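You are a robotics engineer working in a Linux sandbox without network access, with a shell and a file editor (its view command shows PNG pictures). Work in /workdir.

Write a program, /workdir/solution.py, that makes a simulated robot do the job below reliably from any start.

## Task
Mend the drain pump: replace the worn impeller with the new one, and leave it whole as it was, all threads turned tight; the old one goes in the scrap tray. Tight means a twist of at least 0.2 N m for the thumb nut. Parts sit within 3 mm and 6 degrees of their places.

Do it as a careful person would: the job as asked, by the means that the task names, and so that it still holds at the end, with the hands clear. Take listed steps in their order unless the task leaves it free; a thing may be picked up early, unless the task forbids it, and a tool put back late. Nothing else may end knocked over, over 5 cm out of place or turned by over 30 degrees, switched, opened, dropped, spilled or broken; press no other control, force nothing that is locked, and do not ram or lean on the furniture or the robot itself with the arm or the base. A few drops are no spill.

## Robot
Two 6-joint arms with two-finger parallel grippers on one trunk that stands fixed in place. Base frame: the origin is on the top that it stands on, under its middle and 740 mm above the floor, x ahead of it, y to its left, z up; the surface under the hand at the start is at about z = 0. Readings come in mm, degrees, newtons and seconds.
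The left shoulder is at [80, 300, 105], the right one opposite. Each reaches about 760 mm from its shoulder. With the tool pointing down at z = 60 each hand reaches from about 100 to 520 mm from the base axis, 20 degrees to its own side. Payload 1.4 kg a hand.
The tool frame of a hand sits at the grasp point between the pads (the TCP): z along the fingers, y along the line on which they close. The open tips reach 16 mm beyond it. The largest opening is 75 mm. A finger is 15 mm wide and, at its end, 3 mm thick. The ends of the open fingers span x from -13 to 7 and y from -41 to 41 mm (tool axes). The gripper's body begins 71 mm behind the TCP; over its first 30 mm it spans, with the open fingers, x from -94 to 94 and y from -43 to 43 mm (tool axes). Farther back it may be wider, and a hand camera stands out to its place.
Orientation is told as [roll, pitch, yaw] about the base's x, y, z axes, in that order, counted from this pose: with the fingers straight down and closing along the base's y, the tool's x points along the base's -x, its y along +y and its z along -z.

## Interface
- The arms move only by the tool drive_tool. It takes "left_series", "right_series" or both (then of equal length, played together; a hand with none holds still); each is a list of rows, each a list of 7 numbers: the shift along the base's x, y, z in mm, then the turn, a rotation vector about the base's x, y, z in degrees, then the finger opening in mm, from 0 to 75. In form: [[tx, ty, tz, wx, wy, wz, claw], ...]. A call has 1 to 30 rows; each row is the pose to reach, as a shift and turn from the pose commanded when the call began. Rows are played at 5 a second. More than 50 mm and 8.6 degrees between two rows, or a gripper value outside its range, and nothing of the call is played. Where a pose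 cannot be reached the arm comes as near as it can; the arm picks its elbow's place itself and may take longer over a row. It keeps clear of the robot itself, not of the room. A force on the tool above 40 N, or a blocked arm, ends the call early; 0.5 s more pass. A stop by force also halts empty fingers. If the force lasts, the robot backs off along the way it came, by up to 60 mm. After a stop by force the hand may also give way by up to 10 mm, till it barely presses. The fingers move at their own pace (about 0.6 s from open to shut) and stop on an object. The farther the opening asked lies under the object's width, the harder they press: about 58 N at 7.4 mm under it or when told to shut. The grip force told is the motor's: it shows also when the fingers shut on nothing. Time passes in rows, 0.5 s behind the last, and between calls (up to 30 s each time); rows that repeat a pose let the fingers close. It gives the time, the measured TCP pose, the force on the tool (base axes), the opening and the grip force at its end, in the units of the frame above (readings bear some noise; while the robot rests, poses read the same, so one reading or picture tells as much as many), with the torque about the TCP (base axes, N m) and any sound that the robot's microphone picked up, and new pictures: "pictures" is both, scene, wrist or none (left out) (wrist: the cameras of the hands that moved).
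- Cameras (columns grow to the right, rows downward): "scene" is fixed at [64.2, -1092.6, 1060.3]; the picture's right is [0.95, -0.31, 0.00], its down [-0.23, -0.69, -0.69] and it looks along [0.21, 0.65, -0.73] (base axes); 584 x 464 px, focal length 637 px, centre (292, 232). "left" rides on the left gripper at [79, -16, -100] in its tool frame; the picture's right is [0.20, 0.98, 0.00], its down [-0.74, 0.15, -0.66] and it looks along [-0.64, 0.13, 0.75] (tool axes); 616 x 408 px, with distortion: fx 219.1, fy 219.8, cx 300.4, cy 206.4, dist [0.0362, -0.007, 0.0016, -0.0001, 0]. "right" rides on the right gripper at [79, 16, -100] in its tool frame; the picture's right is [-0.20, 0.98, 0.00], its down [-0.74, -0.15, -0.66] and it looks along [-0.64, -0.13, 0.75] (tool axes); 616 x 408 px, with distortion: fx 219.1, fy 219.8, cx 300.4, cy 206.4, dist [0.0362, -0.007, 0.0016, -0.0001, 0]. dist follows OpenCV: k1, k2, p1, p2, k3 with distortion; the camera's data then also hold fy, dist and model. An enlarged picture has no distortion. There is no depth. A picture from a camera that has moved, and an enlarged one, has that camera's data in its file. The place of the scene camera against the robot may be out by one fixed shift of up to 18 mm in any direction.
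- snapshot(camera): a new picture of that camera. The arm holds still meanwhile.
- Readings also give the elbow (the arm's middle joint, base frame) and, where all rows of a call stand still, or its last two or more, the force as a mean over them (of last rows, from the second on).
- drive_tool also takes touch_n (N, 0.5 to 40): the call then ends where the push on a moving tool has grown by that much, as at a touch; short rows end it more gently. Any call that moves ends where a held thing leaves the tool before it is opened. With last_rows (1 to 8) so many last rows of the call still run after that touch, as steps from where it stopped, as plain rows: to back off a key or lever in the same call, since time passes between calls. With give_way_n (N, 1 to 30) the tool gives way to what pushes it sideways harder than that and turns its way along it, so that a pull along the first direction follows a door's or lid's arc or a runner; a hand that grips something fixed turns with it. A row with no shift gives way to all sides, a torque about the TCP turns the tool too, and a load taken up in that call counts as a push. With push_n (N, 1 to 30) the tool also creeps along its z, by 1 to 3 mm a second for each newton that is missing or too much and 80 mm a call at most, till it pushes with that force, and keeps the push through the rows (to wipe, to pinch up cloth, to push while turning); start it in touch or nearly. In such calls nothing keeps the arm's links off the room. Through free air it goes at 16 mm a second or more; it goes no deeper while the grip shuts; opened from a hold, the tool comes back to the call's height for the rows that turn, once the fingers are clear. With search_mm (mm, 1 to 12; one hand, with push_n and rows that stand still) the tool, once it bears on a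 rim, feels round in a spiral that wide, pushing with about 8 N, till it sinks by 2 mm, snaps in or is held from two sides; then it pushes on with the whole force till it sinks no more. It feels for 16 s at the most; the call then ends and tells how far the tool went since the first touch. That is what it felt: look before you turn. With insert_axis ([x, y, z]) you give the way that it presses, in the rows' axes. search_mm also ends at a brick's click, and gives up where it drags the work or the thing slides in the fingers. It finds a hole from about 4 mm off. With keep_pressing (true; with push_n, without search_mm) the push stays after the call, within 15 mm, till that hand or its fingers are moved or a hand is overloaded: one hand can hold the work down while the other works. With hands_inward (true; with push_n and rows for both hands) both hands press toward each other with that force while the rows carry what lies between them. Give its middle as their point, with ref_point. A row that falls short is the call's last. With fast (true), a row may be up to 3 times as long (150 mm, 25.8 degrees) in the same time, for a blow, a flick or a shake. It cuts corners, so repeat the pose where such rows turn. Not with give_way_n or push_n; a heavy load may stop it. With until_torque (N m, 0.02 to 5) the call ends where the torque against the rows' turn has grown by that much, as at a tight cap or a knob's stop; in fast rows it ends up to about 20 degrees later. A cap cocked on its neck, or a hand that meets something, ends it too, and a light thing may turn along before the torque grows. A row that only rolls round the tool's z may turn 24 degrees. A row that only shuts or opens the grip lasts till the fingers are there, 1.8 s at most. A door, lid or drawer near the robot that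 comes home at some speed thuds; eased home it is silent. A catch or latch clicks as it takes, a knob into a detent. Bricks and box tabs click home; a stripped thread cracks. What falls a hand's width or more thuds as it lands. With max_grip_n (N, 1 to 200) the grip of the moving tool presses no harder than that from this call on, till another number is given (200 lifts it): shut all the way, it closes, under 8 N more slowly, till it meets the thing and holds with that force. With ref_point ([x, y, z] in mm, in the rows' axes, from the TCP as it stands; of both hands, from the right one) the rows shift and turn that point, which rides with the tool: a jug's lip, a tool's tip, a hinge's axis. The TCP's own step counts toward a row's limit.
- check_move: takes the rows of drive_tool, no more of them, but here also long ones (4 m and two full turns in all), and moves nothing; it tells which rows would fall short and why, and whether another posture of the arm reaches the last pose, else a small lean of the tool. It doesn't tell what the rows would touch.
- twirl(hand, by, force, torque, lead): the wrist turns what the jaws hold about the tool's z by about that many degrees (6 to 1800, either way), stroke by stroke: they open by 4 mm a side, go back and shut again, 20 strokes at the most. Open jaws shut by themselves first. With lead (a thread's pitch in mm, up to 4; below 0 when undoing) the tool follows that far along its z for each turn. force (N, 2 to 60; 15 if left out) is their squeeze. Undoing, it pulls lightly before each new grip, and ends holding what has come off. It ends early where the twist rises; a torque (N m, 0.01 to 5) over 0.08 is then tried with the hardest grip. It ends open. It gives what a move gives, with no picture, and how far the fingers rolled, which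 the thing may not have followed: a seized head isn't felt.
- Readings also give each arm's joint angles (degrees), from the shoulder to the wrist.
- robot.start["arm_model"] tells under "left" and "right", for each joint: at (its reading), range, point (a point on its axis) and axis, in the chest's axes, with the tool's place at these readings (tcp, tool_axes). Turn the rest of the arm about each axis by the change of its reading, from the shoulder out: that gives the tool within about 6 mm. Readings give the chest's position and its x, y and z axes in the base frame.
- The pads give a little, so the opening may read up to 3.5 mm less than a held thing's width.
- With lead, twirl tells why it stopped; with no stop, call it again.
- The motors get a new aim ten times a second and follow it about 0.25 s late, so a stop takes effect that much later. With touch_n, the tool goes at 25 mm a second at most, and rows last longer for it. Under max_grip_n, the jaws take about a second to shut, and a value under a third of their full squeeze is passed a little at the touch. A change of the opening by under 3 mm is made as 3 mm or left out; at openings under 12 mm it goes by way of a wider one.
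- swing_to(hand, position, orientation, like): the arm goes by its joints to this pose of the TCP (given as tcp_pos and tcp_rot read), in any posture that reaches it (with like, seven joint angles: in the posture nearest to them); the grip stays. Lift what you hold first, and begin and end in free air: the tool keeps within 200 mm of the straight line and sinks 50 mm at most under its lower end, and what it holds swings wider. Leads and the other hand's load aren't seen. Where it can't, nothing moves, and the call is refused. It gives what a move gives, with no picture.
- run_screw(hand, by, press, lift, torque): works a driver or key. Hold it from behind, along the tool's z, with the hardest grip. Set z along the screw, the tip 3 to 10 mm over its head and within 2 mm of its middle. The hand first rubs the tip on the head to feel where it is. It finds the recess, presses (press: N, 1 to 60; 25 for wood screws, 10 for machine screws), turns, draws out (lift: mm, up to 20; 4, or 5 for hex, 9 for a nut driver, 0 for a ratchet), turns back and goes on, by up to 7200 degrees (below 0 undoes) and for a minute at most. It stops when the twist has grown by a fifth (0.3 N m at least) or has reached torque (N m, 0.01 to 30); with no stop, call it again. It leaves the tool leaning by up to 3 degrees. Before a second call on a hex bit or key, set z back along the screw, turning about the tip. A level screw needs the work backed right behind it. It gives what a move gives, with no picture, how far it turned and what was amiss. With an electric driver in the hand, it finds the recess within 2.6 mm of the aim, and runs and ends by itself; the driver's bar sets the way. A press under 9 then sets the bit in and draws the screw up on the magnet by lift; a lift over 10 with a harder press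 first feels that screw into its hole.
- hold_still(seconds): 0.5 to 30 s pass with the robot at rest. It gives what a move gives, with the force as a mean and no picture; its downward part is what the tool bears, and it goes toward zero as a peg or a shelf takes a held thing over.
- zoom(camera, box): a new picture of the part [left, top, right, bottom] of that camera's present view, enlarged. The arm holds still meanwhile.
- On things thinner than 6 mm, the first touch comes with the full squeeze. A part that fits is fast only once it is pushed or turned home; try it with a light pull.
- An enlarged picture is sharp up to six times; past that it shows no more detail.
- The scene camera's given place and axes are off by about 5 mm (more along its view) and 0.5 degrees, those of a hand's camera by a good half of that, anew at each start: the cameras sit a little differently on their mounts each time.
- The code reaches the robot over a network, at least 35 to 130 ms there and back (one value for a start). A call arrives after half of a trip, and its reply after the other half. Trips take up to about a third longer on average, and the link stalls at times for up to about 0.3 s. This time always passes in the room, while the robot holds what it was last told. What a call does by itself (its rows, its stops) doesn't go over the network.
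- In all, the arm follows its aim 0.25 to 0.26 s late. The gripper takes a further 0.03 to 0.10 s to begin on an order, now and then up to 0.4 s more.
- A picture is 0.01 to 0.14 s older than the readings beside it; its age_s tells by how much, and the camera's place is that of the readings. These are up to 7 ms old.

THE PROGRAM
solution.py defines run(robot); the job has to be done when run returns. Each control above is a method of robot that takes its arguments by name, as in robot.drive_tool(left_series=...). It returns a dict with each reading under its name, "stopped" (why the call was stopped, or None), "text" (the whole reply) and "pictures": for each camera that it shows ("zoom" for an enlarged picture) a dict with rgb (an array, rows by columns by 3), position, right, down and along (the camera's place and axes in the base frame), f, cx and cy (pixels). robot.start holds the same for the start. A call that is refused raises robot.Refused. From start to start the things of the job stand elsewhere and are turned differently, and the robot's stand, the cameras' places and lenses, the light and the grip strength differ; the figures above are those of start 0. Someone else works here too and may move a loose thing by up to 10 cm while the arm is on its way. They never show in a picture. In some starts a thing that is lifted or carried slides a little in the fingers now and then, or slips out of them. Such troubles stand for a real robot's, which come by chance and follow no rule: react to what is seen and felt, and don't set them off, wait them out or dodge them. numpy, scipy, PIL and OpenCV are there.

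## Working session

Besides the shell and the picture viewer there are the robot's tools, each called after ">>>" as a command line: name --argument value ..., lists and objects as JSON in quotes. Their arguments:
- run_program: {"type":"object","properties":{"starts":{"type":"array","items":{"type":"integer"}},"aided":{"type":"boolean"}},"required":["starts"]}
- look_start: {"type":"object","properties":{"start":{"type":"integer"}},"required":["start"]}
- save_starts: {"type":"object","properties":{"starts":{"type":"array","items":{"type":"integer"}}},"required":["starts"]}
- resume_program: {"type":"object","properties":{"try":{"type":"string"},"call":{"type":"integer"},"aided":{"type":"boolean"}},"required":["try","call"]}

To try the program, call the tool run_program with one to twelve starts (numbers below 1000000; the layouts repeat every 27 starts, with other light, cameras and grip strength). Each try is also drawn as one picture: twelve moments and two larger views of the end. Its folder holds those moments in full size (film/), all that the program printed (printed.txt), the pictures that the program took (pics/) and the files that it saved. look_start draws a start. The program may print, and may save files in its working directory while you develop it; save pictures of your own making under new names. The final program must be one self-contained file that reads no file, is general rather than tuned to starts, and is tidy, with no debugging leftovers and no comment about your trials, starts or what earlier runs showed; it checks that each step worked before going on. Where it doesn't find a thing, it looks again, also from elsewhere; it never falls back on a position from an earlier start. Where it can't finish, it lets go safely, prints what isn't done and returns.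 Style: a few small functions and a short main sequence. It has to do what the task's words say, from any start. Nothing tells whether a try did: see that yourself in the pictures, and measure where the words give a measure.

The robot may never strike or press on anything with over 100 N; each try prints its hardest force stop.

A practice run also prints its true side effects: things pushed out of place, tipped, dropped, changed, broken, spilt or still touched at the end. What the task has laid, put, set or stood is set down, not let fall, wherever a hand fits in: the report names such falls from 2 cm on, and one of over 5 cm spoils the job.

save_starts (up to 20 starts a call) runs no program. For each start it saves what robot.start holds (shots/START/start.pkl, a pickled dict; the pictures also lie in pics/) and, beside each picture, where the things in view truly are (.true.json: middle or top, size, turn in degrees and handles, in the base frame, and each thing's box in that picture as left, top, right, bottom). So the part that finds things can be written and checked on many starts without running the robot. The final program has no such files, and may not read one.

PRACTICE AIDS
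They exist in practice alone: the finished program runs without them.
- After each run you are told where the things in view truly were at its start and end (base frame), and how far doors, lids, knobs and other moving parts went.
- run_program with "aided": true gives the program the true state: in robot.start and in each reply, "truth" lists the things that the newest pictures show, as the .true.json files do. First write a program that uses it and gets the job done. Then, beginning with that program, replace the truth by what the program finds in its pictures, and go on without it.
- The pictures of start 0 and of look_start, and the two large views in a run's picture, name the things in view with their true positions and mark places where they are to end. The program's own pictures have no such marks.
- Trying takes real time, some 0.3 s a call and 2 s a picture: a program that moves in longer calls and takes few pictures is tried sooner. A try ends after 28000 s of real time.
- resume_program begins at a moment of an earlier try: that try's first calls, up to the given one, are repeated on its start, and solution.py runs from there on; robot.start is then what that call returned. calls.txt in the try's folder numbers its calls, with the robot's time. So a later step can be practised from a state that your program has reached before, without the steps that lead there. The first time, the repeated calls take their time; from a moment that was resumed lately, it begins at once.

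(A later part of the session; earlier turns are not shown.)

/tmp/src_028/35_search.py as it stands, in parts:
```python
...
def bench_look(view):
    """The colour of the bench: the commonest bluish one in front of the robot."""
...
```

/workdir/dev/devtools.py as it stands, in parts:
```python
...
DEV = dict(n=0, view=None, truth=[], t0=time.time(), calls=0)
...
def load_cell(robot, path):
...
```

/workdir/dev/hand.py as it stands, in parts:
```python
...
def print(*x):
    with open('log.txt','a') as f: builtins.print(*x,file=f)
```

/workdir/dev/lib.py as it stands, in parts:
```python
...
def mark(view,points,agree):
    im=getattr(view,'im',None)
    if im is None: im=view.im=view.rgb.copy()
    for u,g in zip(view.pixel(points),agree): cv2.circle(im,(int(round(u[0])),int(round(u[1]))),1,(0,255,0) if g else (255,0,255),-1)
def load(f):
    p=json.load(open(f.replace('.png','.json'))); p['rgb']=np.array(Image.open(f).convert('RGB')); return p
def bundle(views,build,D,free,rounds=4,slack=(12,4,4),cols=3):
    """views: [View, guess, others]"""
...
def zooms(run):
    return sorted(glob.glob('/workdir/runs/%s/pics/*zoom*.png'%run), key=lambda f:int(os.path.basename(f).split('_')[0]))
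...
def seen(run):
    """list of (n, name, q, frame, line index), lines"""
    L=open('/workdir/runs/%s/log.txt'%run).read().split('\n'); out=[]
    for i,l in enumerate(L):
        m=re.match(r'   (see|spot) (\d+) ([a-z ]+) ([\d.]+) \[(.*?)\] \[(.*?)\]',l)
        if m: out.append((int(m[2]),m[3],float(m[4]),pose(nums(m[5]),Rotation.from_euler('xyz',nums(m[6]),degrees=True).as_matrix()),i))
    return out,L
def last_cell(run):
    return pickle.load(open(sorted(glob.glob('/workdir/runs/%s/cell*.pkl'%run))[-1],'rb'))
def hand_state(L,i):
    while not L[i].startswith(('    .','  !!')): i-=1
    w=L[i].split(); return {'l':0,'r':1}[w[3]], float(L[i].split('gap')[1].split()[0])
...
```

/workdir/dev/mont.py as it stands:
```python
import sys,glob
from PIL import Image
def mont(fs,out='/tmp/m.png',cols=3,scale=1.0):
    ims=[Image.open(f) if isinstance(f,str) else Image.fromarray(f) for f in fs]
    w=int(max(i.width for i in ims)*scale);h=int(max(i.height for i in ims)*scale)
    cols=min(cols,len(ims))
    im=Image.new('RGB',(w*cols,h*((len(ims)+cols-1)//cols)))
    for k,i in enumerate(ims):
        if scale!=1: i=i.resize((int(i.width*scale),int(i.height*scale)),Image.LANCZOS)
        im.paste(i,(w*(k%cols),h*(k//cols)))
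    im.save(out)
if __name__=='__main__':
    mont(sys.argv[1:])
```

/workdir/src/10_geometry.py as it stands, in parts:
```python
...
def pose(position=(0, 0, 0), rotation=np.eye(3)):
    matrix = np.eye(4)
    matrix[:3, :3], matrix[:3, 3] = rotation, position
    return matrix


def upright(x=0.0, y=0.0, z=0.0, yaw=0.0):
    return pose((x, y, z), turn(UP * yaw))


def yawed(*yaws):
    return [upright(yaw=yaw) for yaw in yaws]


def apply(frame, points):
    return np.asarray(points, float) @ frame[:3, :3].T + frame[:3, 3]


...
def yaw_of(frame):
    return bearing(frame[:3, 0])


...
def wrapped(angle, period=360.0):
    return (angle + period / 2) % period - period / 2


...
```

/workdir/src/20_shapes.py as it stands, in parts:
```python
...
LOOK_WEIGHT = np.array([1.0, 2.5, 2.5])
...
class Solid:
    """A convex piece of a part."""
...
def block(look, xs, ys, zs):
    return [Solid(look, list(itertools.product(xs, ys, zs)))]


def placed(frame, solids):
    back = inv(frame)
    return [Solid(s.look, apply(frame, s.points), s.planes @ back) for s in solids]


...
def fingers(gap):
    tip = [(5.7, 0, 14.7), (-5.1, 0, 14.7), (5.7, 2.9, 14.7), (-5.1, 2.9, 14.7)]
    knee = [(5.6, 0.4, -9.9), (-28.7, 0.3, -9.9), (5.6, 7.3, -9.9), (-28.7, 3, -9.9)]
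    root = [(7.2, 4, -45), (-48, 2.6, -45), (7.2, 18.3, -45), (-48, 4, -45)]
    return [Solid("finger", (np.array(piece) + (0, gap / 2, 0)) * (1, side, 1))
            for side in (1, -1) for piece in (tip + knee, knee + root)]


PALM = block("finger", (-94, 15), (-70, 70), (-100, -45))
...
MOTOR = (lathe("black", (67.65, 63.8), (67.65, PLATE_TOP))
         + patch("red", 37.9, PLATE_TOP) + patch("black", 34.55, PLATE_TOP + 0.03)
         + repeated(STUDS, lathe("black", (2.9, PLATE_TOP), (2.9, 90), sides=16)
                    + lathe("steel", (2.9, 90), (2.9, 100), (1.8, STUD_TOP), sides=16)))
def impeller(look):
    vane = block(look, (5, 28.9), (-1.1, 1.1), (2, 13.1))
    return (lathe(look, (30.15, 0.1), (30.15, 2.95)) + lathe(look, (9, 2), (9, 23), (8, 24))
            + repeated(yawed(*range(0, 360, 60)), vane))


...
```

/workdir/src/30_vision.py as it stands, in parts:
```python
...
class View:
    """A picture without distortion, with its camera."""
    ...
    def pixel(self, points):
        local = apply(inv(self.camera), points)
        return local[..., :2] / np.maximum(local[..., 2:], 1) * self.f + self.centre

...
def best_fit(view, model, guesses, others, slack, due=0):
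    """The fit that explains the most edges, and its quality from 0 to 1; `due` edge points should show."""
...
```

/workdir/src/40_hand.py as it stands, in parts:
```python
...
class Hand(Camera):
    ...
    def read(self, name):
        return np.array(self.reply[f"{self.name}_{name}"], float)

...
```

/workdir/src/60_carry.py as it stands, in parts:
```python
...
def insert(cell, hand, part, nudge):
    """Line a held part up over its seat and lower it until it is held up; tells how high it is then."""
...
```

```bash
cd /workdir && sed -n '380,640p' runs/032_start9/log.txt | grep -E 'STEP|pump|TROUBLE' | cut -c1-170
```

```text
   see 78 pump 0.92 [207.6 -69.8   3.7] [ -1.3   0.6 -60.4] (210, -66, 51, -55, 0)
STEP study worn impeller call 247 668
   see 81 pump 0.95 [207.6 -71.3   4. ] [ -1.6   0.4 -60.4] (210, -66, 51, -55, 0)
STEP scrap worn impeller call 249 673
   see 82 pump 0.82 [204.5 -66.2   2.4] [ -2.3   0.9 -56. ] (210, -66, 51, -55, 0)
   see 83 pump 0.83 [207.2 -65.5   2.6] [ -2.2   0.7 -55.6] (210, -66, 51, -55, 0)
   see 84 pump 0.86 [207.2 -65.5   2.7] [ -2.2   0.7 -55.7] (210, -66, 51, -55, 0)
   see 85 pump 0.82 [207.7 -65.7   3. ] [ -2.2   0.6 -55.5] (210, -66, 51, -55, 0)
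TROUBLE the scrap tray is not where it should be
STEP scrap worn impeller call 286 728
STEP mount new impeller call 288 733
   see 97 pump 0.93 [204.4 -66.    3.3] [ -2.3   1.  -55.9] (210, -66, 51, -55, 0)
   see 99 pump 0.88 [207.1 -65.3   2.5] [ -2.2   0.9 -55.5] (210, -66, 51, -55, 0)
   see 101 pump 0.87 [206.8 -65.2   2.4] [ -2.2   0.8 -55.5] (210, -66, 51, -55, 0)
  lined seen [ 0.5  0.4 18.9] [-0.2 -0.5  0.3] true (210, -66, 101, -54, 0) pump (210, -66, 51, -55, 0)
   see 103 pump 0.86 [207.  -65.5   2.5] [ -2.3   0.8 -55.6] (210, -66, 51, -55, 0)
  inserted 8.1 seen [ 2.1  0.2 15.5] [-0.5 -0.6  0.1] true (212, -66, 97, -55, 0) pump (210, -66, 51, -55, 0)
   see 105 pump 0.89 [206.  -65.1   2.9] [ -2.3   1.1 -55.4] (210, -66, 51, -55, 0)
   see 107 pump 0.89 [206.7 -65.2   2.7] [ -2.3   0.9 -55.4] (210, -66, 51, -55, 0)
   see 109 pump 0.87 [206.9 -65.3   2.6] [ -2.2   0.9 -55.4] (210, -66, 51, -55, 0)
  lined seen [ 2.1  0.2 18.6] [ 0.2 -0.1  2.3] true (212, -66, 100, -52, 1) pump (210, -66, 51, -55, 0)
   see 111 pump 0.86 [206.7 -65.5   2.7] [ -2.3   0.8 -55.5] (210, -66, 51, -55, 0)
  inserted 8.4 seen [ 3.4 -0.7 15.4] [-0.5 -0.2  2.2] true (213, -67, 97, -53, 0) pump (210, -66, 51, -55, 0)
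   see 113 pump 0.9 [206.2 -65.1   3. ] [ -2.3   1.  -55.6] (210, -66, 51, -55, 0)
   see 115 pump 0.87 [206.6 -65.5   2.6] [ -2.3   0.8 -55.5] (210, -66, 51, -55, 0)
   see 117 pump 0.86 [206.7 -65.5   2.5] [ -2.3   0.9 -55.5] (210, -66, 51, -55, 0)
   see 119 pump 0.88 [206.7 -65.4   2.3] [ -2.3   0.8 -55.6] (210, -66, 51, -55, 0)
   see 121 pump 0.87 [206.7 -65.4   2.7] [ -2.3   0.9 -55.6] (210, -66, 51, -55, 0)
   see 123 pump 0.87 [207.1 -65.5   2.7] [ -2.2   0.8 -55.5] (210, -66, 51, -55, 0)
   see 125 pump 0.89 [206.8 -65.3   2.3] [ -2.2   0.8 -55.6] (210, -66, 51, -55, 0)
  lined seen [-0.9 -0.6 19.3] [-0.2 -0.1 -2.2] true (209, -67, 101, -57, 0) pump (210, -66, 51, -55, 0)
   see 127 pump 0.82 [207.3 -65.6   2.5] [ -2.2   0.7 -55.5] (210, -66, 51, -55, 0)
  inserted 7.5 seen [-0.2  0.4  0.3] [-0.3 -0.  -2.3] true (210, -66, 82, -57, 0) pump (210, -66, 51, -55, 0)
   see 129 pump 0.91 [206.1 -65.4   2.5] [ -2.3   0.8 -55.6] (210, -66, 51, -55, 0)
  released seen [-0.2  0.5  0.3] [-0.2 -0.2 -1.9] true (210, -66, 82, -57, 0) pump (210, -66, 51, -55, 0)
STEP mount cover call 368 841
   see 133 pump 0.87 [205.9 -72.6   5.2] [ -2.1   0.7 -43.1] (210, -66, 51, -55, 0)
   see 135 pump 0.88 [206.3 -73.8   4.4] [ -2.1   0.1 -42.9] (210, -66, 51, -55, 0)
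   see 137 pump 0.92 [206.5 -73.8   4.3] [ -2.2  -0.  -42.8] (210, -66, 51, -55, 0)
  lined seen [-0.6  0.2 35.7] [0.  0.2 0. ] true (207, -67, 133, -37, 1) pump (210, -66, 51, -55, 0)
```

```bash
cd /workdir && python3 - <<'E'
import sys; sys.path.insert(0,'dev')
from mont import mont
from PIL import Image
import numpy as np
L=lambda s,n:np.array(Image.open('runs/032_start%d/fit%03d.jpg'%(s,n)))
mont([L(9,133),L(9,137),L(9,139),L(9,141),L(9,101),L(9,103)],cols=3)
E
for d in runs/032_*; do echo $d; grep -E '^  (lined|inserted)' $d/log.txt | cut -c1-70 | sed 's/true.*//' | paste - - ; done
```

```text
runs/032_start0
  lined seen [ 0.5 -0.2 19.6] [-0.1 -0.3  0.2] 	  inserted 7.3 seen [-0.2  0.3  0.3] [-0.2 -0.7 -0.2] 
  lined seen [ 0.4  0.5 35.6] [-0.  -0.1  0.2] 	  inserted 6.2 seen [-1.   0.3  0.4] [-0.  -0.  -0.9] 
  lined seen [ 0.   0.4 15.8] [-0.   0.   0.3] 	  inserted 7.5 seen [-0.2 -0.7  5.8] [ 0.3 -0.2 -0.2] 
  lined seen [-0.4  0.6 15.2] [0.1 0.4 0.5] 	  inserted 8.5 seen [-0.4 -0.7  6.1] [ 0.6 -0.5  0.2] 
  lined seen [-0.6 -0.9 17.2] [-0.1  0.  -0. ] 	  inserted 8.6 seen [-1.5  0.3  5.2] [-0.   0.6  0.1] 
runs/032_start10
  lined seen [-0.2 -0.2 17.3] [ 0.1 -0.1 -0.2] 	  inserted 6.6 seen [-0.1  0.2  0.2] [ 0.2  0.2 -0. ] 
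  lined seen [ 0.2  0.3 35.9] [ 0.3 -0.1  0.4] 	  inserted 6.9 seen [ 0.4  0.1 30.9] [-0.5 -0.7 -0.4] 
  lined seen [ 1.7  0.1 37.2] [-0.2 -0.1  0.9] 	  inserted 7.5 seen [ 2.7 -0.6 32.5] [-0.9 -0.7  1. ] 
  lined seen [-1.9  0.2 35.7] [-0.1 -0.  -1.1] 	  inserted 6.8 seen [0.3 0.2 1.1] [-0.7  0.6 -0.9] 
  lined seen [ 0.5 -0.2 17.2] [-0.2  0.6 -0.1] 	  inserted 8.6 seen [ 0.  -0.7  5.2] [-0.7  0.4  0. ] 
  lined seen [ 0.3  0.  16. ] [-0.   0.4  0.1] 	  inserted 7.8 seen [-0.5  0.7  5.9] [-0.2  0.7  0.5] 
  lined seen [ 0.3  0.2 17.2] [ 0.3 -0.2  0.1] 	  inserted 6.1 seen [-0.7  0.3  5.5] [ 0.  -0.1 -0.2] 
runs/032_start13
  lined seen [-0.6 -0.2 19.5] [ 0.1  0.2 -0. ] 	  inserted 6.6 seen [-0.2 -0.1 -0.2] [ 0.1 -0.   0.5] 
  lined seen [ 0.6 -0.5 36.5] [-0.1 -0.2 -0.6] 	  inserted 6.2 seen [-0.3 -0.4  0.4] [-0.2  0.6 -0.2] 
  lined seen [-0.7 -0.2 15.3] [-0.1  0.   0.2] 	  inserted 8.1 seen [-0.9  0.   5.9] [-0.2  0.6 -0.4] 
  lined seen [-0.3 -0.7 17.5] [-0.  -0.1  0. ] 	  inserted 6.1 seen [ 0.6 -0.2  6. ] [-0.4 -0.5 -0.1] 
  lined seen [-0.2 -0.8 15.4] [ 0.2 -0.2 -0.1] 	  inserted 6.1 seen [-0.8 -0.2  7.2] [ 0.2 -0.4 -0.2] 
runs/032_start16
  lined seen [-0.8 -0.4 19.9] [-0.1  0.   0.5] 	  inserted 7.3 seen [0.2 0.2 0.2] [-0.3  0.  -0.2] 
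  lined seen [ 0.7  0.4 35.8] [0.1 0.2 0.4] 	  inserted 8.3 seen [-0.   0.3  0.9] [-0.3 -0.8  0.1] 
  lined seen [-0.2  0.7 16.9] [0.6 0.1 0.1] 	  inserted 6.7 seen [ 0.9 -0.5  5.9] [0.6 0.7 0.3] 
  lined seen [ 0.7  0.4 16.2] [ 0.1 -0.3  0. ] 	  inserted 6.9 seen [-0.5 -0.7  5.5] [-0.4 -0.3  0.1] 
  lined seen [ 0.6  0.1 15.5] [ 0.  -0.3  0. ] 	  inserted 6.9 seen [-0.5  1.   5.1] [ 0.2  0.3 -0.4] 
runs/032_start17
runs/032_start21
  lined seen [ 0.8  0.4 20.1] [ 0.  -0.8  0.3] 	  inserted 6.9 seen [-0.1  0.2  0. ] [-0.  -0.2  0.3] 
  lined seen [-0.1  0.3 35.6] [ 0.1 -0.2  0.5] 	  inserted 6.4 seen [0.2 0.  0.2] [-0.4 -0.3  0.8] 
  lined seen [ 0.2  0.5 16.4] [-0.2 -0.1  0. ] 	  inserted 6.3 seen [ 1.6 -0.2  4.8] [-0.2 -0.3 -0.1] 
  lined seen [ 0.1 -0.3 17.8] [-0.3  0.2  0. ] 	  inserted 8.3 seen [0.1 0.3 5.2] [-0.6  0.5  0. ] 
  lined seen [-0.1  0.7 16.1] [0.  0.  0.2] 	  inserted 6.4 seen [ 0.2 -1.1  7. ] [-0.  -0.1 -0.4] 
runs/032_start23
runs/032_start24
  lined seen [ 0.1  0.3 19.6] [-0.   0.1  0.2] 	  inserted 6.5 seen [-0.2  0.3 -0.4] [-0.  -0.1 -0. ] 
  lined seen [-0.6 -0.2 36.6] [-0.2  0.  -0.5] 	  inserted 8.3 seen [-0.8 -0.3  0.4] [ 0.2  0.  -0.5] 
  lined seen [-0.6 -0.4 16.5] [-0.   0.1 -0.2] 	  inserted 6.6 seen [-1.3  1.2  4.9] [-0.2  0.5 -0.8] 
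  lined seen [ 0.3 -0.3 15.9] [-0.2 -0.2 -0.2] 	  inserted 7.0 seen [-0.1 -0.1  5. ] [-0.6 -0.5 -0.1] 
  lined seen [ 0.5 -0.5 15.7] [-0.4  0.3  0.1] 	  inserted 6.3 seen [-0.4 -0.7  4.8] [-0.2  0.6  0. ] 
runs/032_start26
  lined seen [-0.3 -0.2 19.3] [-0.2  0.  -0.1] 	  inserted 7.6 seen [ 0.1 -0.1  0.1] [-0.1 -0.1 -0.3] 
  lined seen [-0.4  0.6 35.8] [ 0.1 -0.1 -0.2] 	  inserted 6.8 seen [-1.9  0.6 31.1] [ 0.9  0.4 -0.1] 
  lined seen [ 1.5 -0.2 36.4] [-0.2  0.   0.9] 	  inserted 8.0 seen [-0.3  0.4  0.1] [-0.4 -0.1  1.2] 
  lined seen [ 0.6  0.1 16.1] [-0.1 -0.2  0.1] 	  inserted 7.5 seen [0.7 0.6 6.1] [ 0.5  0.2 -0.5] 
  lined seen [ 0.3  0.6 15.7] [ 0.1 -0.2  0. ] 	  inserted 7.4 seen [-0.4 -0.7  5.7] [-0.   0.1  0. ] 
  lined seen [ 0.7  0.  15.9] [-0.4  0.3 -0.1] 	  inserted 7.3 seen [0.4 0.2 5.6] [-0.6  0.5 -0.1] 
runs/032_start6
  lined seen [ 0.7  0.5 17.6] [0.2 0.1 0.1] 	  inserted 8.3 seen [0.2 0.3 0.1] [-0.1 -0.3 -0.1] 
  lined seen [ 0.7  0.2 35.4] [ 0.2 -0.2  0.3] 	  inserted 6.9 seen [-0.4  0.3  0.8] [-0.3  0.4 -0.5] 
  lined seen [ 0.1 -0.5 15.9] [ 0.1  0.1 -0. ] 	  inserted 7.8 seen [0.6 0.3 5.4] [ 0.4 -0.3 -0.1] 
  lined seen [-0.4 -0.5 15.7] [ 0.  -0.  -0.1] 	  inserted 8.3 seen [-0.9  0.2  5.9] [-0.6 -0.5  0.3] 
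  lined seen [ 0.2 -0.3 15.4] [-0.1 -0.  -0.1] 	  inserted 8.3 seen [-0.2  0.1  5.7] [-0.4  0.6 -0. ] 
runs/032_start8
  lined seen [-0.7 -0.  18.8] [ 0.1 -0.2  0.1] 	  inserted 8.0 seen [-0.3  0.2 -0.1] [-0.2 -0.   0. ] 
  lined seen [-0.7 -0.1 35.2] [0.2 0.1 0.1] 	  inserted 8.4 seen [-0.5  0.3 -0.2] [ 0.1 -0.  -0.9] 
  lined seen [-0.1 -0.6 15.2] [ 0.1 -0.   0.2] 	  inserted 8.1 seen [0.5 0.8 5.7] [ 0.4 -0.2 -0.3] 
  lined seen [ 0.2  0.6 15.9] [0.3 0.2 0.3] 	  inserted 7.2 seen [ 0.1 -0.7  5.3] [-0.2 -0.3 -0.4] 
  lined seen [-0.4 -0.2 16.7] [-0.1 -0.   0. ] 	  inserted 6.5 seen [-0.9 -0.2  5.7] [-0.4  0.2 -0.2] 
runs/032_start9
  lined seen [ 0.5  0.4 18.9] [-0.2 -0.5  0.3] 	  inserted 8.1 seen [ 2.1  0.2 15.5] [-0.5 -0.6  0.1] 
  lined seen [ 2.1  0.2 18.6] [ 0.2 -0.1  2.3] 	  inserted 8.4 seen [ 3.4 -0.7 15.4] [-0.5 -0.2  2.2] 
  lined seen [-0.9 -0.6 19.3] [-0.2 -0.1 -2.2] 	  inserted 7.5 seen [-0.2  0.4  0.3] [-0.3 -0.  -2.3] 
  lined seen [-0.6  0.2 35.7] [0.  0.2 0. ] 	  inserted 8.0 seen [-2.2  0.8 -0.5] [ 0.1  0.2 -0.1] 
  lined seen [ 0.3  0.8 17. ] [-0.  -0.1  0.3] 	  inserted 8.0 seen [-2.8 -6.7 -0.2] [1.5 0.8 6.1] 
```

View /tmp/m.png

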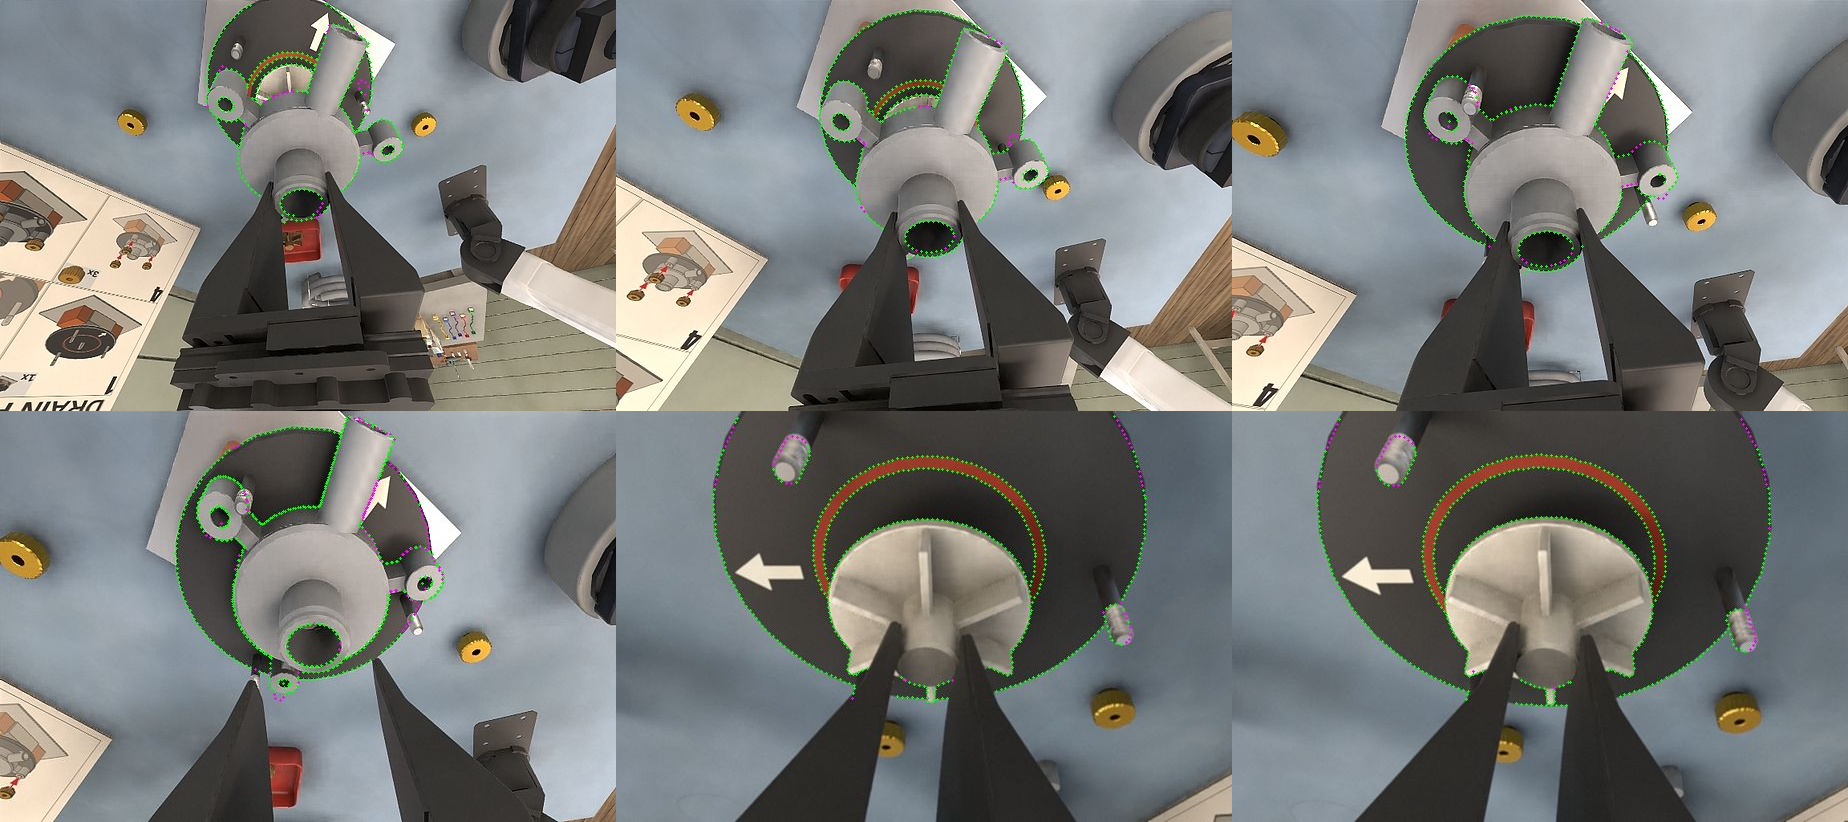

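```bash
cd /workdir && cat > /tmp/t5.py <<'E'
exec(open('dev/lib.py').read())
ims=[]
for run in ['032_start9','032_start0','032_start21','032_start6','032_start13','032_start26']:
    S,L=seen(run); Z=zooms(run); data=last_cell(run)
    i0=[i for i,l in enumerate(L) if l.startswith('STEP study worn')][0]
    n,name,q,frame,i=[s for s in S if s[4]>i0 and s[1]=='pump'][0]
    h,gap=hand_state(L,i); v=View(load(Z[n-1]),data['cams'][h]['correction'])
    out=[]
    for z,ext in ((70,72),(4,110)):
        g=np.linspace(-ext,ext,432); X,Y=np.meshgrid(g,-g); P=apply(frame,np.dstack([X,Y,np.full_like(X,z)]))
        at=v.pixel(P).astype(np.float32); im=cv2.remap(v.rgb,at[...,0],at[...,1],cv2.INTER_LINEAR)
        u=lambda x,y:(int(round((x+ext)/ext/2*431)),int(round((ext-y)/ext/2*431)))
        if z==4: cv2.rectangle(im,u(-85,-60),u(85,60),(0,255,0),1)
        else:
            lum=im.astype(float).mean(2); m=(lum>130)&(np.hypot(X,Y)<66)&(Y<-39)&(abs(X)<15)
            if m.any(): print(run,X[m].min(),X[m].max(),Y[m].min(),Y[m].max(),[(y,round(np.ptp(X[m&(abs(Y-y)<.3)]),1)) for y in range(-64,-40,2) if (m&(abs(Y-y)<.3)).any()], ((v.looks[tuple(v.pixel(apply(frame,(0,-55,70))).astype(int)[::-1])]-bench_look(v))/LOOK_WEIGHT).round(2).tolist())
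        out.append(im)
    ims+=out
mont(ims,cols=4)
E
python3 /tmp/t5.py
```

```text
032_start9 -7.183294663573093 7.183294663573079 -64.31554524361948 -42.264501160092806 [(-64, np.float64(1.0)), (-62, np.float64(3.7)), (-60, np.float64(6.7)), (-58, np.float64(9.7)), (-56, np.float64(12.4)), (-54, np.float64(14.0)), (-52, np.float64(5.0)), (-50, np.float64(5.0)), (-48, np.float64(5.0)), (-46, np.float64(5.0)), (-44, np.float64(5.0)), (-42, np.float64(4.7))] [0.43, 0.03, 0.03]
032_start0 -7.183294663573093 6.849187935034806 -63.98143851508121 -42.264501160092806 [(-64, np.float64(0.3)), (-62, np.float64(3.3)), (-60, np.float64(6.3)), (-58, np.float64(9.0)), (-56, np.float64(11.7)), (-54, np.float64(13.4)), (-52, np.float64(4.7)), (-50, np.float64(4.7)), (-48, np.float64(4.7)), (-46, np.float64(4.7)), (-44, np.float64(4.7)), (-42, np.float64(3.7))] [0.42, 0.09, 0.08]
032_start21 -7.183294663573093 7.517401392111367 -64.98375870069606 -42.264501160092806 [(-64, np.float64(2.0)), (-62, np.float64(5.0)), (-60, np.float64(7.7)), (-58, np.float64(10.7)), (-56, np.float64(13.7)), (-54, np.float64(14.4)), (-52, np.float64(5.7)), (-50, np.float64(5.7)), (-48, np.float64(5.7)), (-46, np.float64(5.7)), (-44, np.float64(5.3)), (-42, np.float64(4.7))] [0.34, 0.06, 0.05]
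032_start6 -6.849187935034806 7.183294663573079 -64.31554524361948 -42.264501160092806 [(-64, np.float64(0.7)), (-62, np.float64(3.7)), (-60, np.float64(6.7)), (-58, np.float64(9.4)), (-56, np.float64(12.4)), (-54, np.float64(13.7)), (-52, np.float64(5.0)), (-50, np.float64(5.0)), (-48, np.float64(5.0)), (-46, np.float64(5.0)), (-44, np.float64(5.0)), (-42, np.float64(4.3))] [0.58, 0.09, 0.07]
032_start13 -7.183294663573093 7.183294663573079 -64.31554524361948 -42.264501160092806 [(-64, np.float64(1.0)), (-62, np.float64(3.7)), (-60, np.float64(6.3)), (-58, np.float64(9.4)), (-56, np.float64(12.4)), (-54, np.float64(14.4)), (-52, np.float64(5.0)), (-50, np.float64(5.0)), (-48, np.float64(5.0)), (-46, np.float64(5.0)), (-44, np.float64(5.0)), (-42, np.float64(5.0))] [0.59, 0.07, 0.04]
032_start26 -7.183294663573093 7.183294663573079 -64.31554524361948 -41.93039443155452 [(-64, np.float64(1.0)), (-62, np.float64(4.0)), (-60, np.float64(6.7)), (-58, np.float64(9.7)), (-56, np.float64(12.4)), (-54, np.float64(14.4)), (-52, np.float64(5.3)), (-50, np.float64(5.0)), (-48, np.float64(5.3)), (-46, np.float64(5.0)), (-44, np.float64(5.0)), (-42, np.float64(5.0))] [0.45, 0.02, 0.05]
```

View /tmp/m.png

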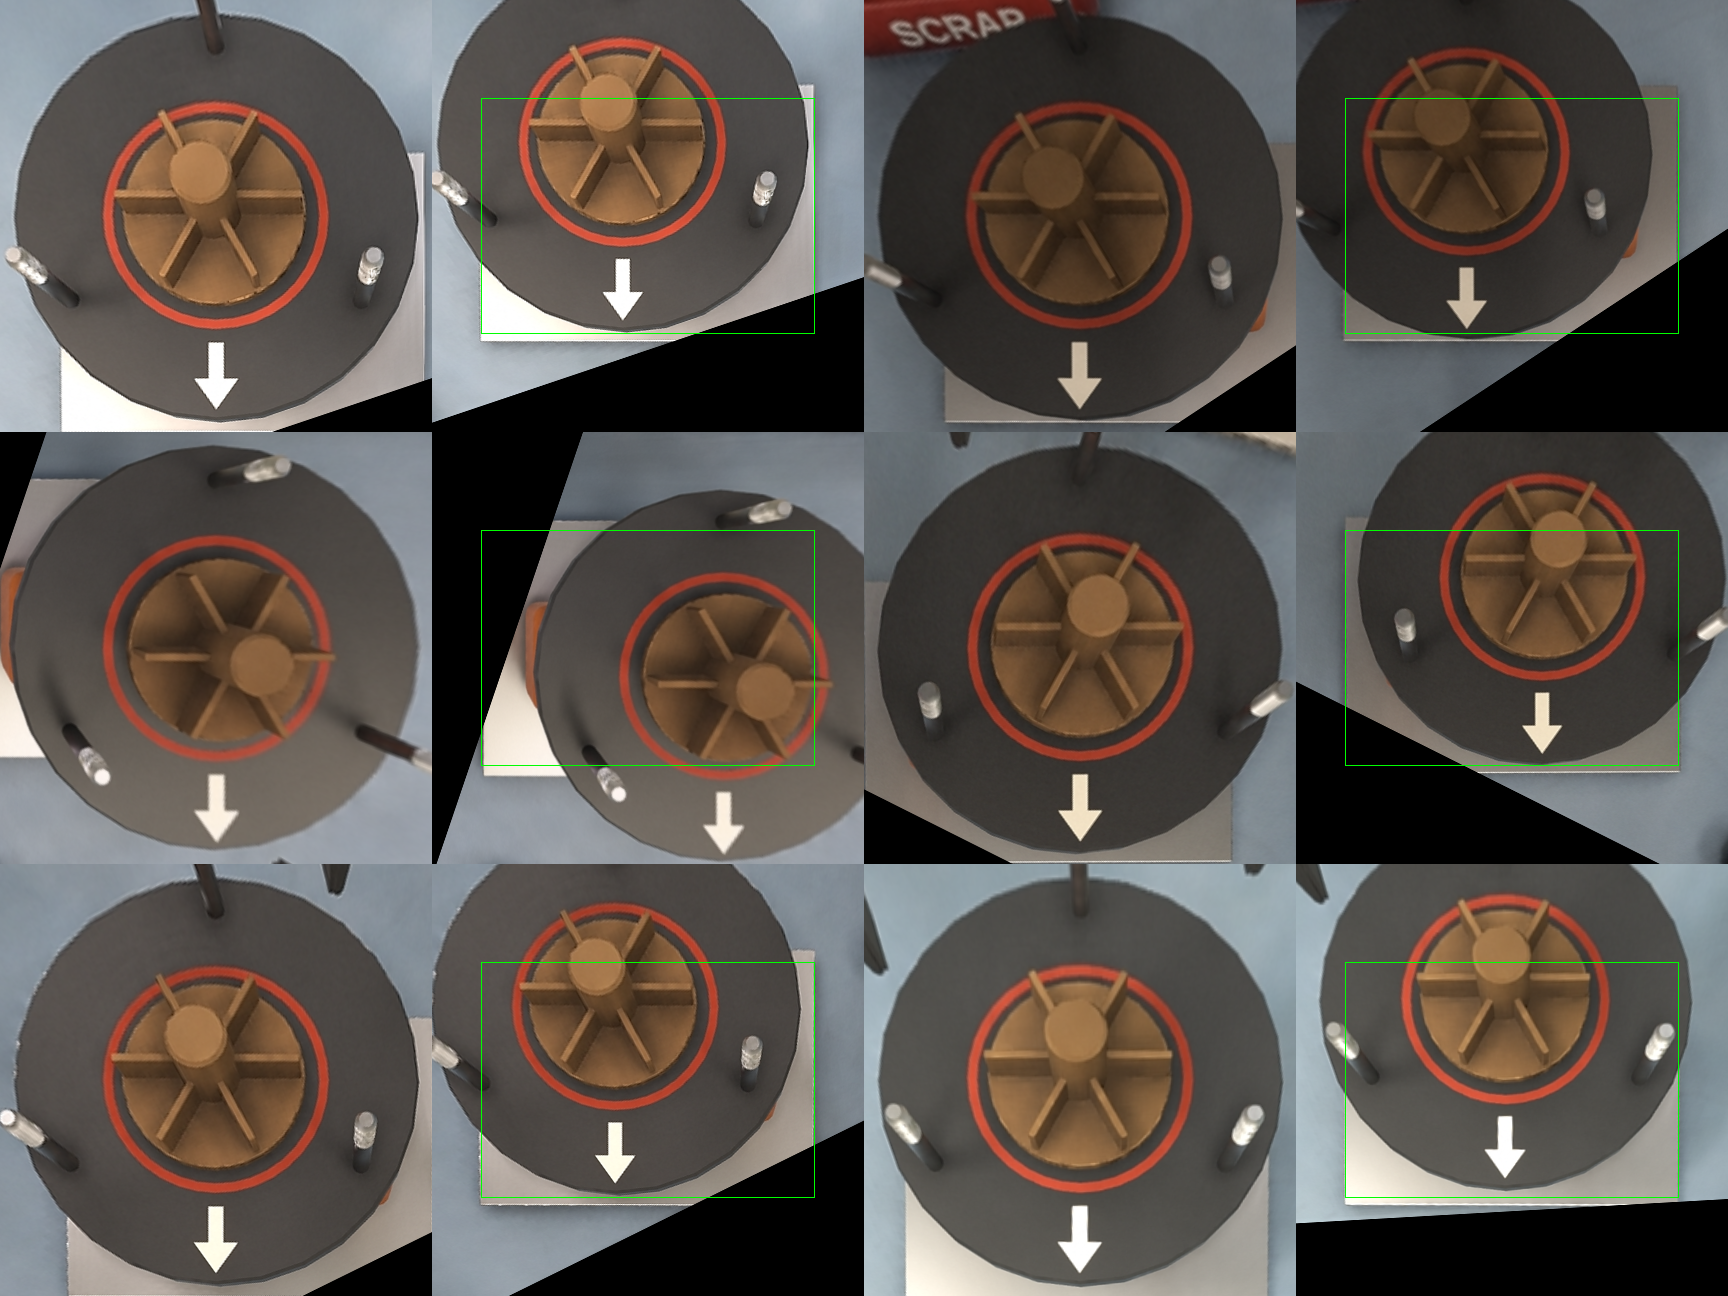

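```bash
cd /workdir && cat >> dev/lib.py <<'E'
def pump_views(run, step, k=0):
    """(view, frame, others, riders model, line) for each sighting of the pump in the k-th such step"""
    S,L=seen(run); Z=zooms(run); data=last_cell(run)
    st=[i for i,l in enumerate(L) if l.startswith('STEP')]
    mine=[i for i in st if L[i].startswith('STEP '+step)]
    if len(mine)<=k: return
    i0=mine[k]; i1=min([i for i in st if i>i0]+[len(L)])
    cell=load_cell(None,'/workdir/runs/%s/cell%04d.pkl'%(run,int(L[i0].split('call')[1].split()[0])))
    for j,(n,name,q,frame,i) in enumerate(S):
        if not(i0<i<i1 and name=='pump' and L[i].startswith('   see')): continue
        h,gap=hand_state(L,i); c=data['cams'][h]; v=View(load(Z[n-1]),c['correction'])
        others=placed(v.camera@inv(c['mount']@c['correction']),fingers(gap)+PALM)
        riders=[s for r in cell.parts if r.carrier is cell.pump for s in placed(r.local,r.model)]
        if step.startswith('mount') and j+1<len(S) and S[j+1][0]==n:
            m={p.name:p.model for p in cell.parts}[S[j+1][1]]; others=others+placed(S[j+1][3],m)
        yield v,frame,others,riders,q,L[i]
E
cat > /tmp/t6.py <<'E'
exec(open('dev/lib.py').read())
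ARROW=block("white",(-2.5,2.5),(-54.5,-42),(70,70.03))+[Solid("white",[(x,y,z) for x,y in ((-7.4,-53.8),(7.4,-53.8),(0,-64.8)) for z in (70,70.03)])]
views=[]
for s in (9,0,21,6,13,26,10,24,8):
    for v,frame,others,riders,q,l in list(pump_views('032_start%d'%s,'scrap'))[:1]: views.append([v,frame,others])
D=dict(bx=85,by=65,b0=0.,bz=4.,cx=62,cy=20,c0=8,c1=50)
def build(D): return MOTOR+ARROW+placed(upright(z=70),impeller('worn'))+block('steel',(-D['bx'],D['bx']),(-D['by'],D['by']),(D['b0'],D['bz']))+block("copper", (-D['cx'], D['cx']), (-D['cy'], D['cy']), (D['c0'], D['c1']))
_fit=fit
def fit(view,m,g,o,slack):
    f,a=_fit(view,m,g,o,(*slack,slack[-1])); mark(view,*DEV['fits'][f.tobytes()]); return f,a.mean()
bundle(views,build,D,['bx','by','bz','b0','cx','cy','c1'],rounds=3,slack=(4,4,2))
E
python3 /tmp/t6.py
```

```text
[204.5 -66.2   2.4] [ -2.3   0.9 -56. ] 0.91
[ 251.1 -267.7   -0.1] [  0.2  -0.1 -95.5] 0.85
[353.  127.4   2. ] [-1.  -1.2  1.3] 0.91
[ 463.3 -346.8    1.2] [  2.2  -1.  -78.2] 0.89
[196.9  38.2   0.1] [  -2.7   -2.3 -165.9] 0.86
[244.4 -77.5   5.1] [ -2.1   0.4 -60.1] 0.9
[305.6 130.8   1.7] [-1.1 -0.8 21.4] 0.86
[275.1  35.2   2. ] [  -0.8   -1.8 -166. ] 0.82
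[ 283.9 -397.6    0.9] [  -0.1   -1.6 -130.4] 0.92
{'bx': 84.33, 'by': 64.32, 'bz': 6.66, 'b0': 3.81, 'cx': 62.31, 'cy': 20.14, 'c1': 49.99}
{'bx': 84.3, 'by': 64.32, 'bz': 6.73, 'b0': 4.18, 'cx': 62.31, 'cy': 20.14, 'c1': 49.99}
[204.5 -66.2   2.4] [ -2.3   0.9 -56. ] 0.91
[ 250.2 -268.1    0.4] [ -0.3  -0.4 -95.3] 0.91
[353.1 127.8   2. ] [-0.7 -1.3  1.3] 0.92
[ 462.4 -346.5    1.6] [  1.7  -0.8 -78.2] 0.94
[196.8  38.2   0.3] [  -2.8   -2.4 -165.9] 0.92
[244.4 -77.5   5. ] [ -2.1   0.3 -60.1] 0.9
[305.  131.2   2.1] [-0.7 -0.6 21.6] 0.9
[275.2  34.4   2.1] [  -0.3   -1.8 -166. ] 0.81
[ 284.  -397.6    0.8] [  -0.    -1.5 -130.4] 0.92
{'bx': 84.31, 'by': 64.34, 'bz': 6.7, 'b0': 4.33, 'cx': 62.31, 'cy': 20.14, 'c1': 50.0}
```

View /tmp/m.png

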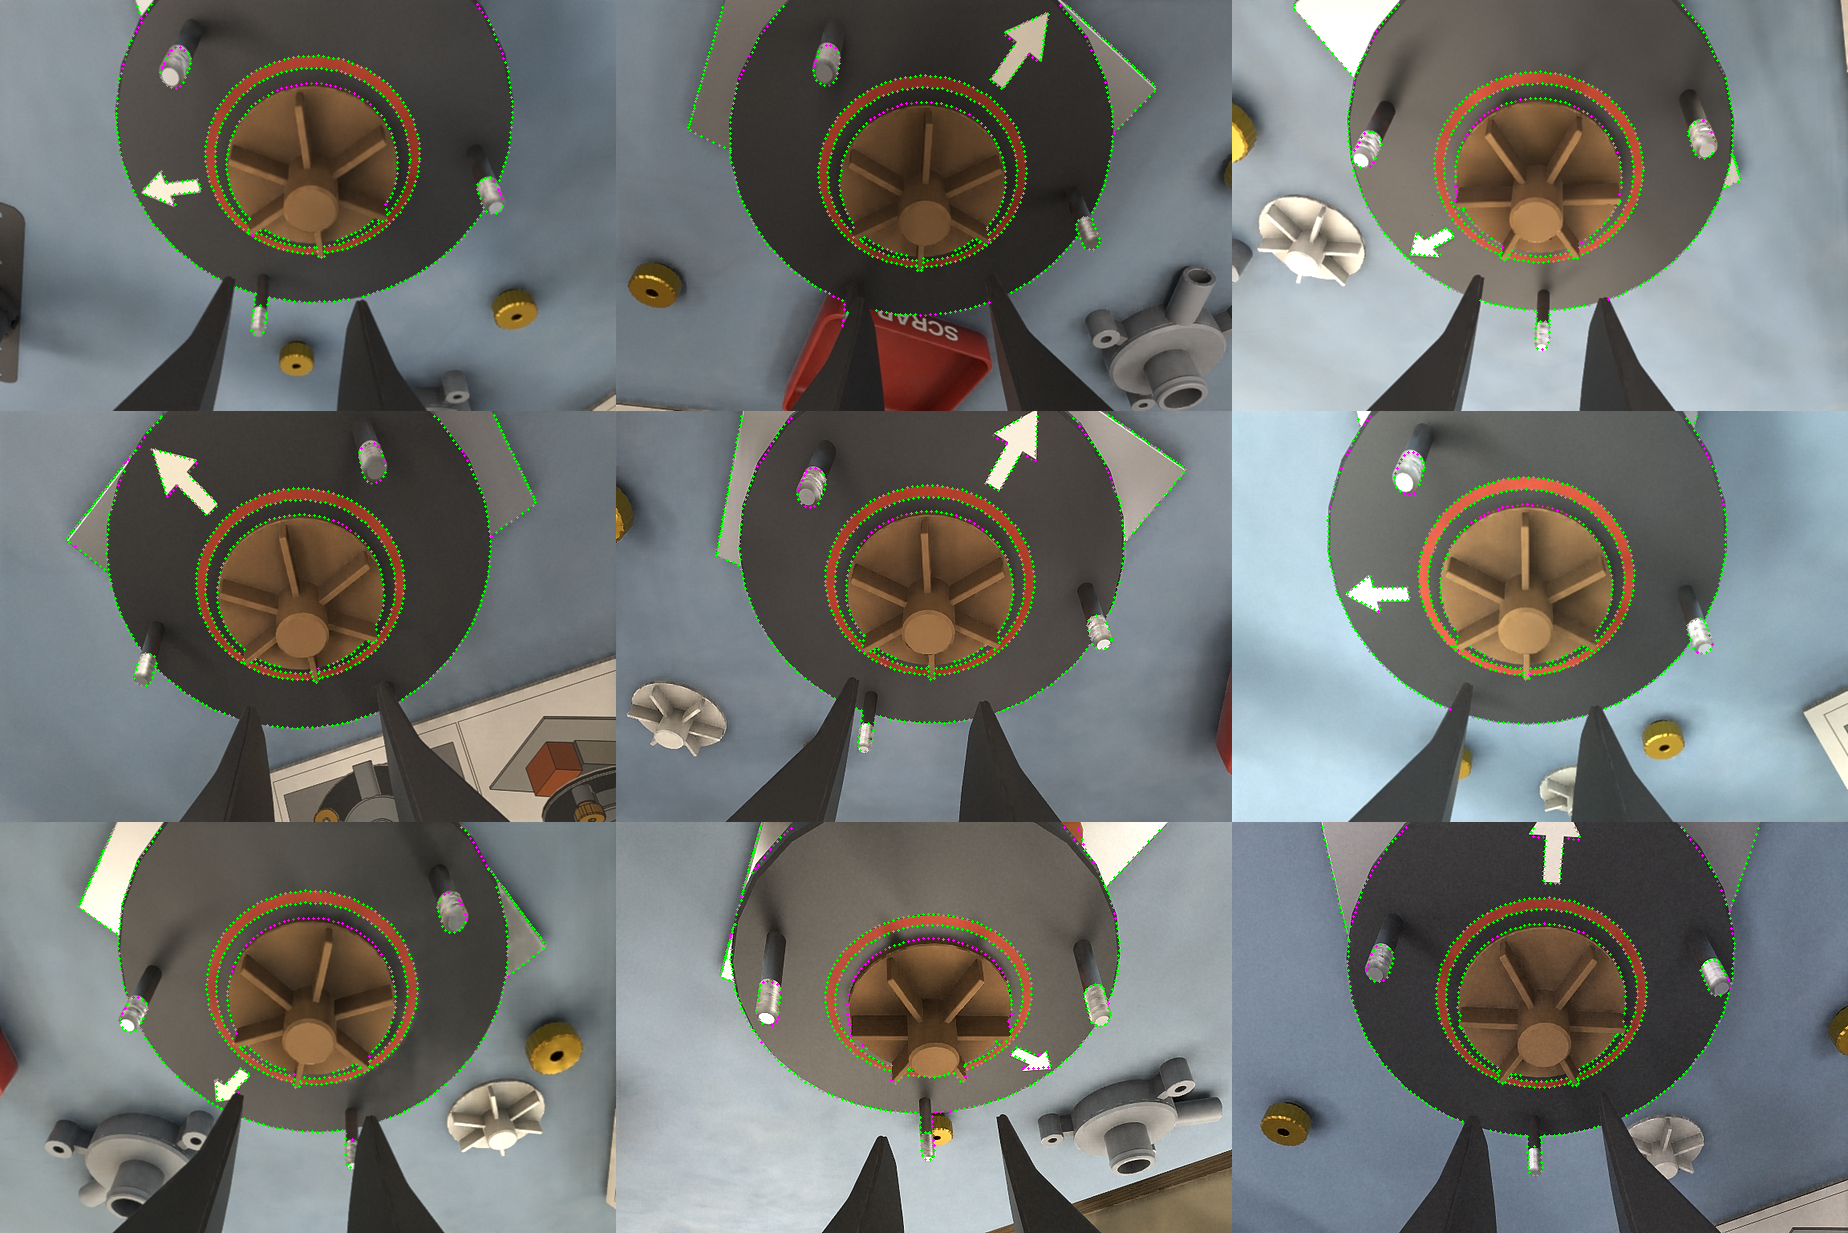

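```bash
cd /workdir && nproc && cat > /tmp/t7.py <<'E'
exec(open('dev/lib.py').read())
from multiprocessing import Pool
def mark(*a): pass
ARROW=block("white",(-2.5,2.5),(-54.5,-42),(70,70.03))+[Solid("white",[(x,y,z) for x,y in ((-7.4,-53.8),(7.4,-53.8),(0,-64.8)) for z in (70,70.03)])]
BASE=block('steel',(-84.5,84.5),(-64.5,64.5),(3.5,6.5)); COP=block("copper", (-62, 62), (-20, 20), (8, 50))
V={'A':MOTOR,'C':MOTOR+ARROW+BASE+COP}
def job(s):
    out=[]
    for step in ('mount cover','mount new'):
      for j,(v,frame,others,riders,q,l) in enumerate(pump_views('032_start%d'%s,step)):
        if j>1: break
        if s==9 and step=='mount cover': frame=frame@upright(yaw=-17)
        row='%2d %-11s %d q%.2f'%(s,step,j,q)
        for k,m in V.items():
            res=[]
            for dy in (-10,-6,0,6,10):
                g=pose((4,-5,3))@frame@upright(yaw=dy)
                f,qq=best_fit(v,m+riders,[g]+[g@w for w in yawed(-12,12)],others,(18,18,2,4))
                res.append('%4.0f'%wrapped(yaw_of(f)-yaw_of(frame)))
            row+=' | %s %s q%.2f'%(k,''.join(res),qq)
        out.append(row)
    return out
with Pool(4) as p:
    for o in p.map(job,(9,0,21,6,13,26,10,24,8,16)): print('\n'.join(o))
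E
OMP_NUM_THREADS=1 python3 /tmp/t7.py
```

```text
2
 9 mount cover 0 q0.87 | A    3   6   0  18  -1 q0.91 | C   -0  -0  -0  -0  -0 q0.95
 9 mount cover 1 q0.88 | A    0  -4  -0  20  -1 q0.92 | C   -0  -1  -0  -1  -0 q0.92
 9 mount new   0 q0.93 | A    0   5  -0   5  -0 q0.93 | C   -0  -0  -0  -0  -0 q0.93
 9 mount new   1 q0.88 | A    0  -0   0  -0  -0 q0.88 | C   -0  -0  -0  -0  -0 q0.87
 0 mount cover 0 q0.94 | A    0   5   0   5  -0 q0.94 | C    0   0   0   0   0 q0.95
 0 mount cover 1 q0.95 | A    3   6  -0   6  -1 q0.94 | C    0   0   0   0   0 q0.96
 0 mount new   0 q0.93 | A    0   0   0   0  -0 q0.96 | C   -0  -0  -0  -0  -0 q0.97
 0 mount new   1 q0.93 | A   -0   0  -0   0  -0 q0.92 | C    0   0   0   0   0 q0.92
21 mount cover 0 q0.95 | A    1   5   0   5  -0 q0.95 | C    0   1  -0   1  -1 q0.92
21 mount cover 1 q0.94 | A    2   6  -0   6  -0 q0.94 | C   -1  -2  -1  -2  -1 q0.89
21 mount new   0 q0.93 | A    0  -1   0  -1  -1 q0.92 | C   -0  -0  -0  -0  -0 q0.92
21 mount new   1 q0.87 | A   -0  -0  -0  -0  -0 q0.87 | C   -0  -0  -0  -0  -0 q0.86
 6 mount cover 0 q0.88 | A    0  -6  -0  -6  -1 q0.94 | C   -0  -0  -0  -0   0 q0.96
 6 mount cover 1 q0.95 | A    2  -7  -0  -7  -1 q0.96 | C    0  -0   0   0   0 q0.96
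 6 mount new   0 q0.93 | A    0   5   0   5  -0 q0.93 | C    0   0   0   0   0 q0.96
 6 mount new   1 q0.94 | A    0   0   0   0   0 q0.94 | C    0   0   0   0   0 q0.93
13 mount new   0 q0.94 | A   -0  -1  -0  -1  -0 q0.96 | C   -0  -0  -0  -0  -0 q0.96
13 mount new   1 q0.90 | A   -0  -0  -0  -0  -0 q0.89 | C   -0  -0  -0  -0  -0 q0.86
26 mount cover 0 q0.85 | A    0  -0   0  -0  -0 q0.86 | C    0  -0  -0  -0  -0 q0.89
26 mount cover 1 q0.94 | A    0  -2   0  -2  -1 q0.92 | C   -0  -0   0  -0   0 q0.95
26 mount new   0 q0.95 | A    1  -0   0  -0   0 q0.96 | C    0   0   0   0   0 q0.95
26 mount new   1 q0.89 | A    0  -0  -0  -0  -0 q0.89 | C   -0  -0  -0  -0  -0 q0.90
10 mount cover 0 q0.95 | A    1   6   0   6  -0 q0.95 | C    0  -3  -0  -3  -0 q0.94
10 mount cover 1 q0.94 | A    2   5   0   5  -1 q0.95 | C   -0  -2  -1  -2  -1 q0.96
10 mount new   0 q0.91 | A    2  -1   0  -1  -1 q0.91 | C   -0  -0  -0  -0  -0 q0.93
10 mount new   1 q0.85 | A   -0  -0  -0  -0  -0 q0.86 | C   -0  -0   0  -0  -0 q0.85
24 mount cover 0 q0.88 | A    2  -6   0  -6  -1 q0.91 | C   -0  -1  -0  -1  -0 q0.95
24 mount cover 1 q0.94 | A    2   6   0   6  -1 q0.95 | C   -0  -1  -0  -1  -1 q0.95
24 mount new   0 q0.94 | A    0  -4  -0  -4  -0 q0.93 | C   -0   1  -0   1  -0 q0.91
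24 mount new   1 q0.88 | A    0   0   0   0   0 q0.88 | C   -0  -0  -0  -0  -0 q0.88
 8 mount cover 0 q0.94 | A    1   6  -0   6  -0 q0.94 | C   -0  -0   0  -0  -0 q0.94
 8 mount cover 1 q0.95 | A    1  -6  -0  -6  -2 q0.92 | C    0  -0   0   0   0 q0.96
 8 mount new   0 q0.95 | A    0  -6   0  -6  -0 q0.93 | C    0  -0   0  -0   0 q0.94
 8 mount new   1 q0.86 | A    0   0   0   0  -0 q0.87 | C   -0  -0  -0  -0  -0 q0.89
16 mount cover 0 q0.93 | A    1  -5  -0  -5  -1 q0.94 | C   -1  -1  -1  -1  -1 q0.94
16 mount cover 1 q0.95 | A    2  -4   0  -4  -2 q0.94 | C   -0   0  -0   0  -0 q0.90
```

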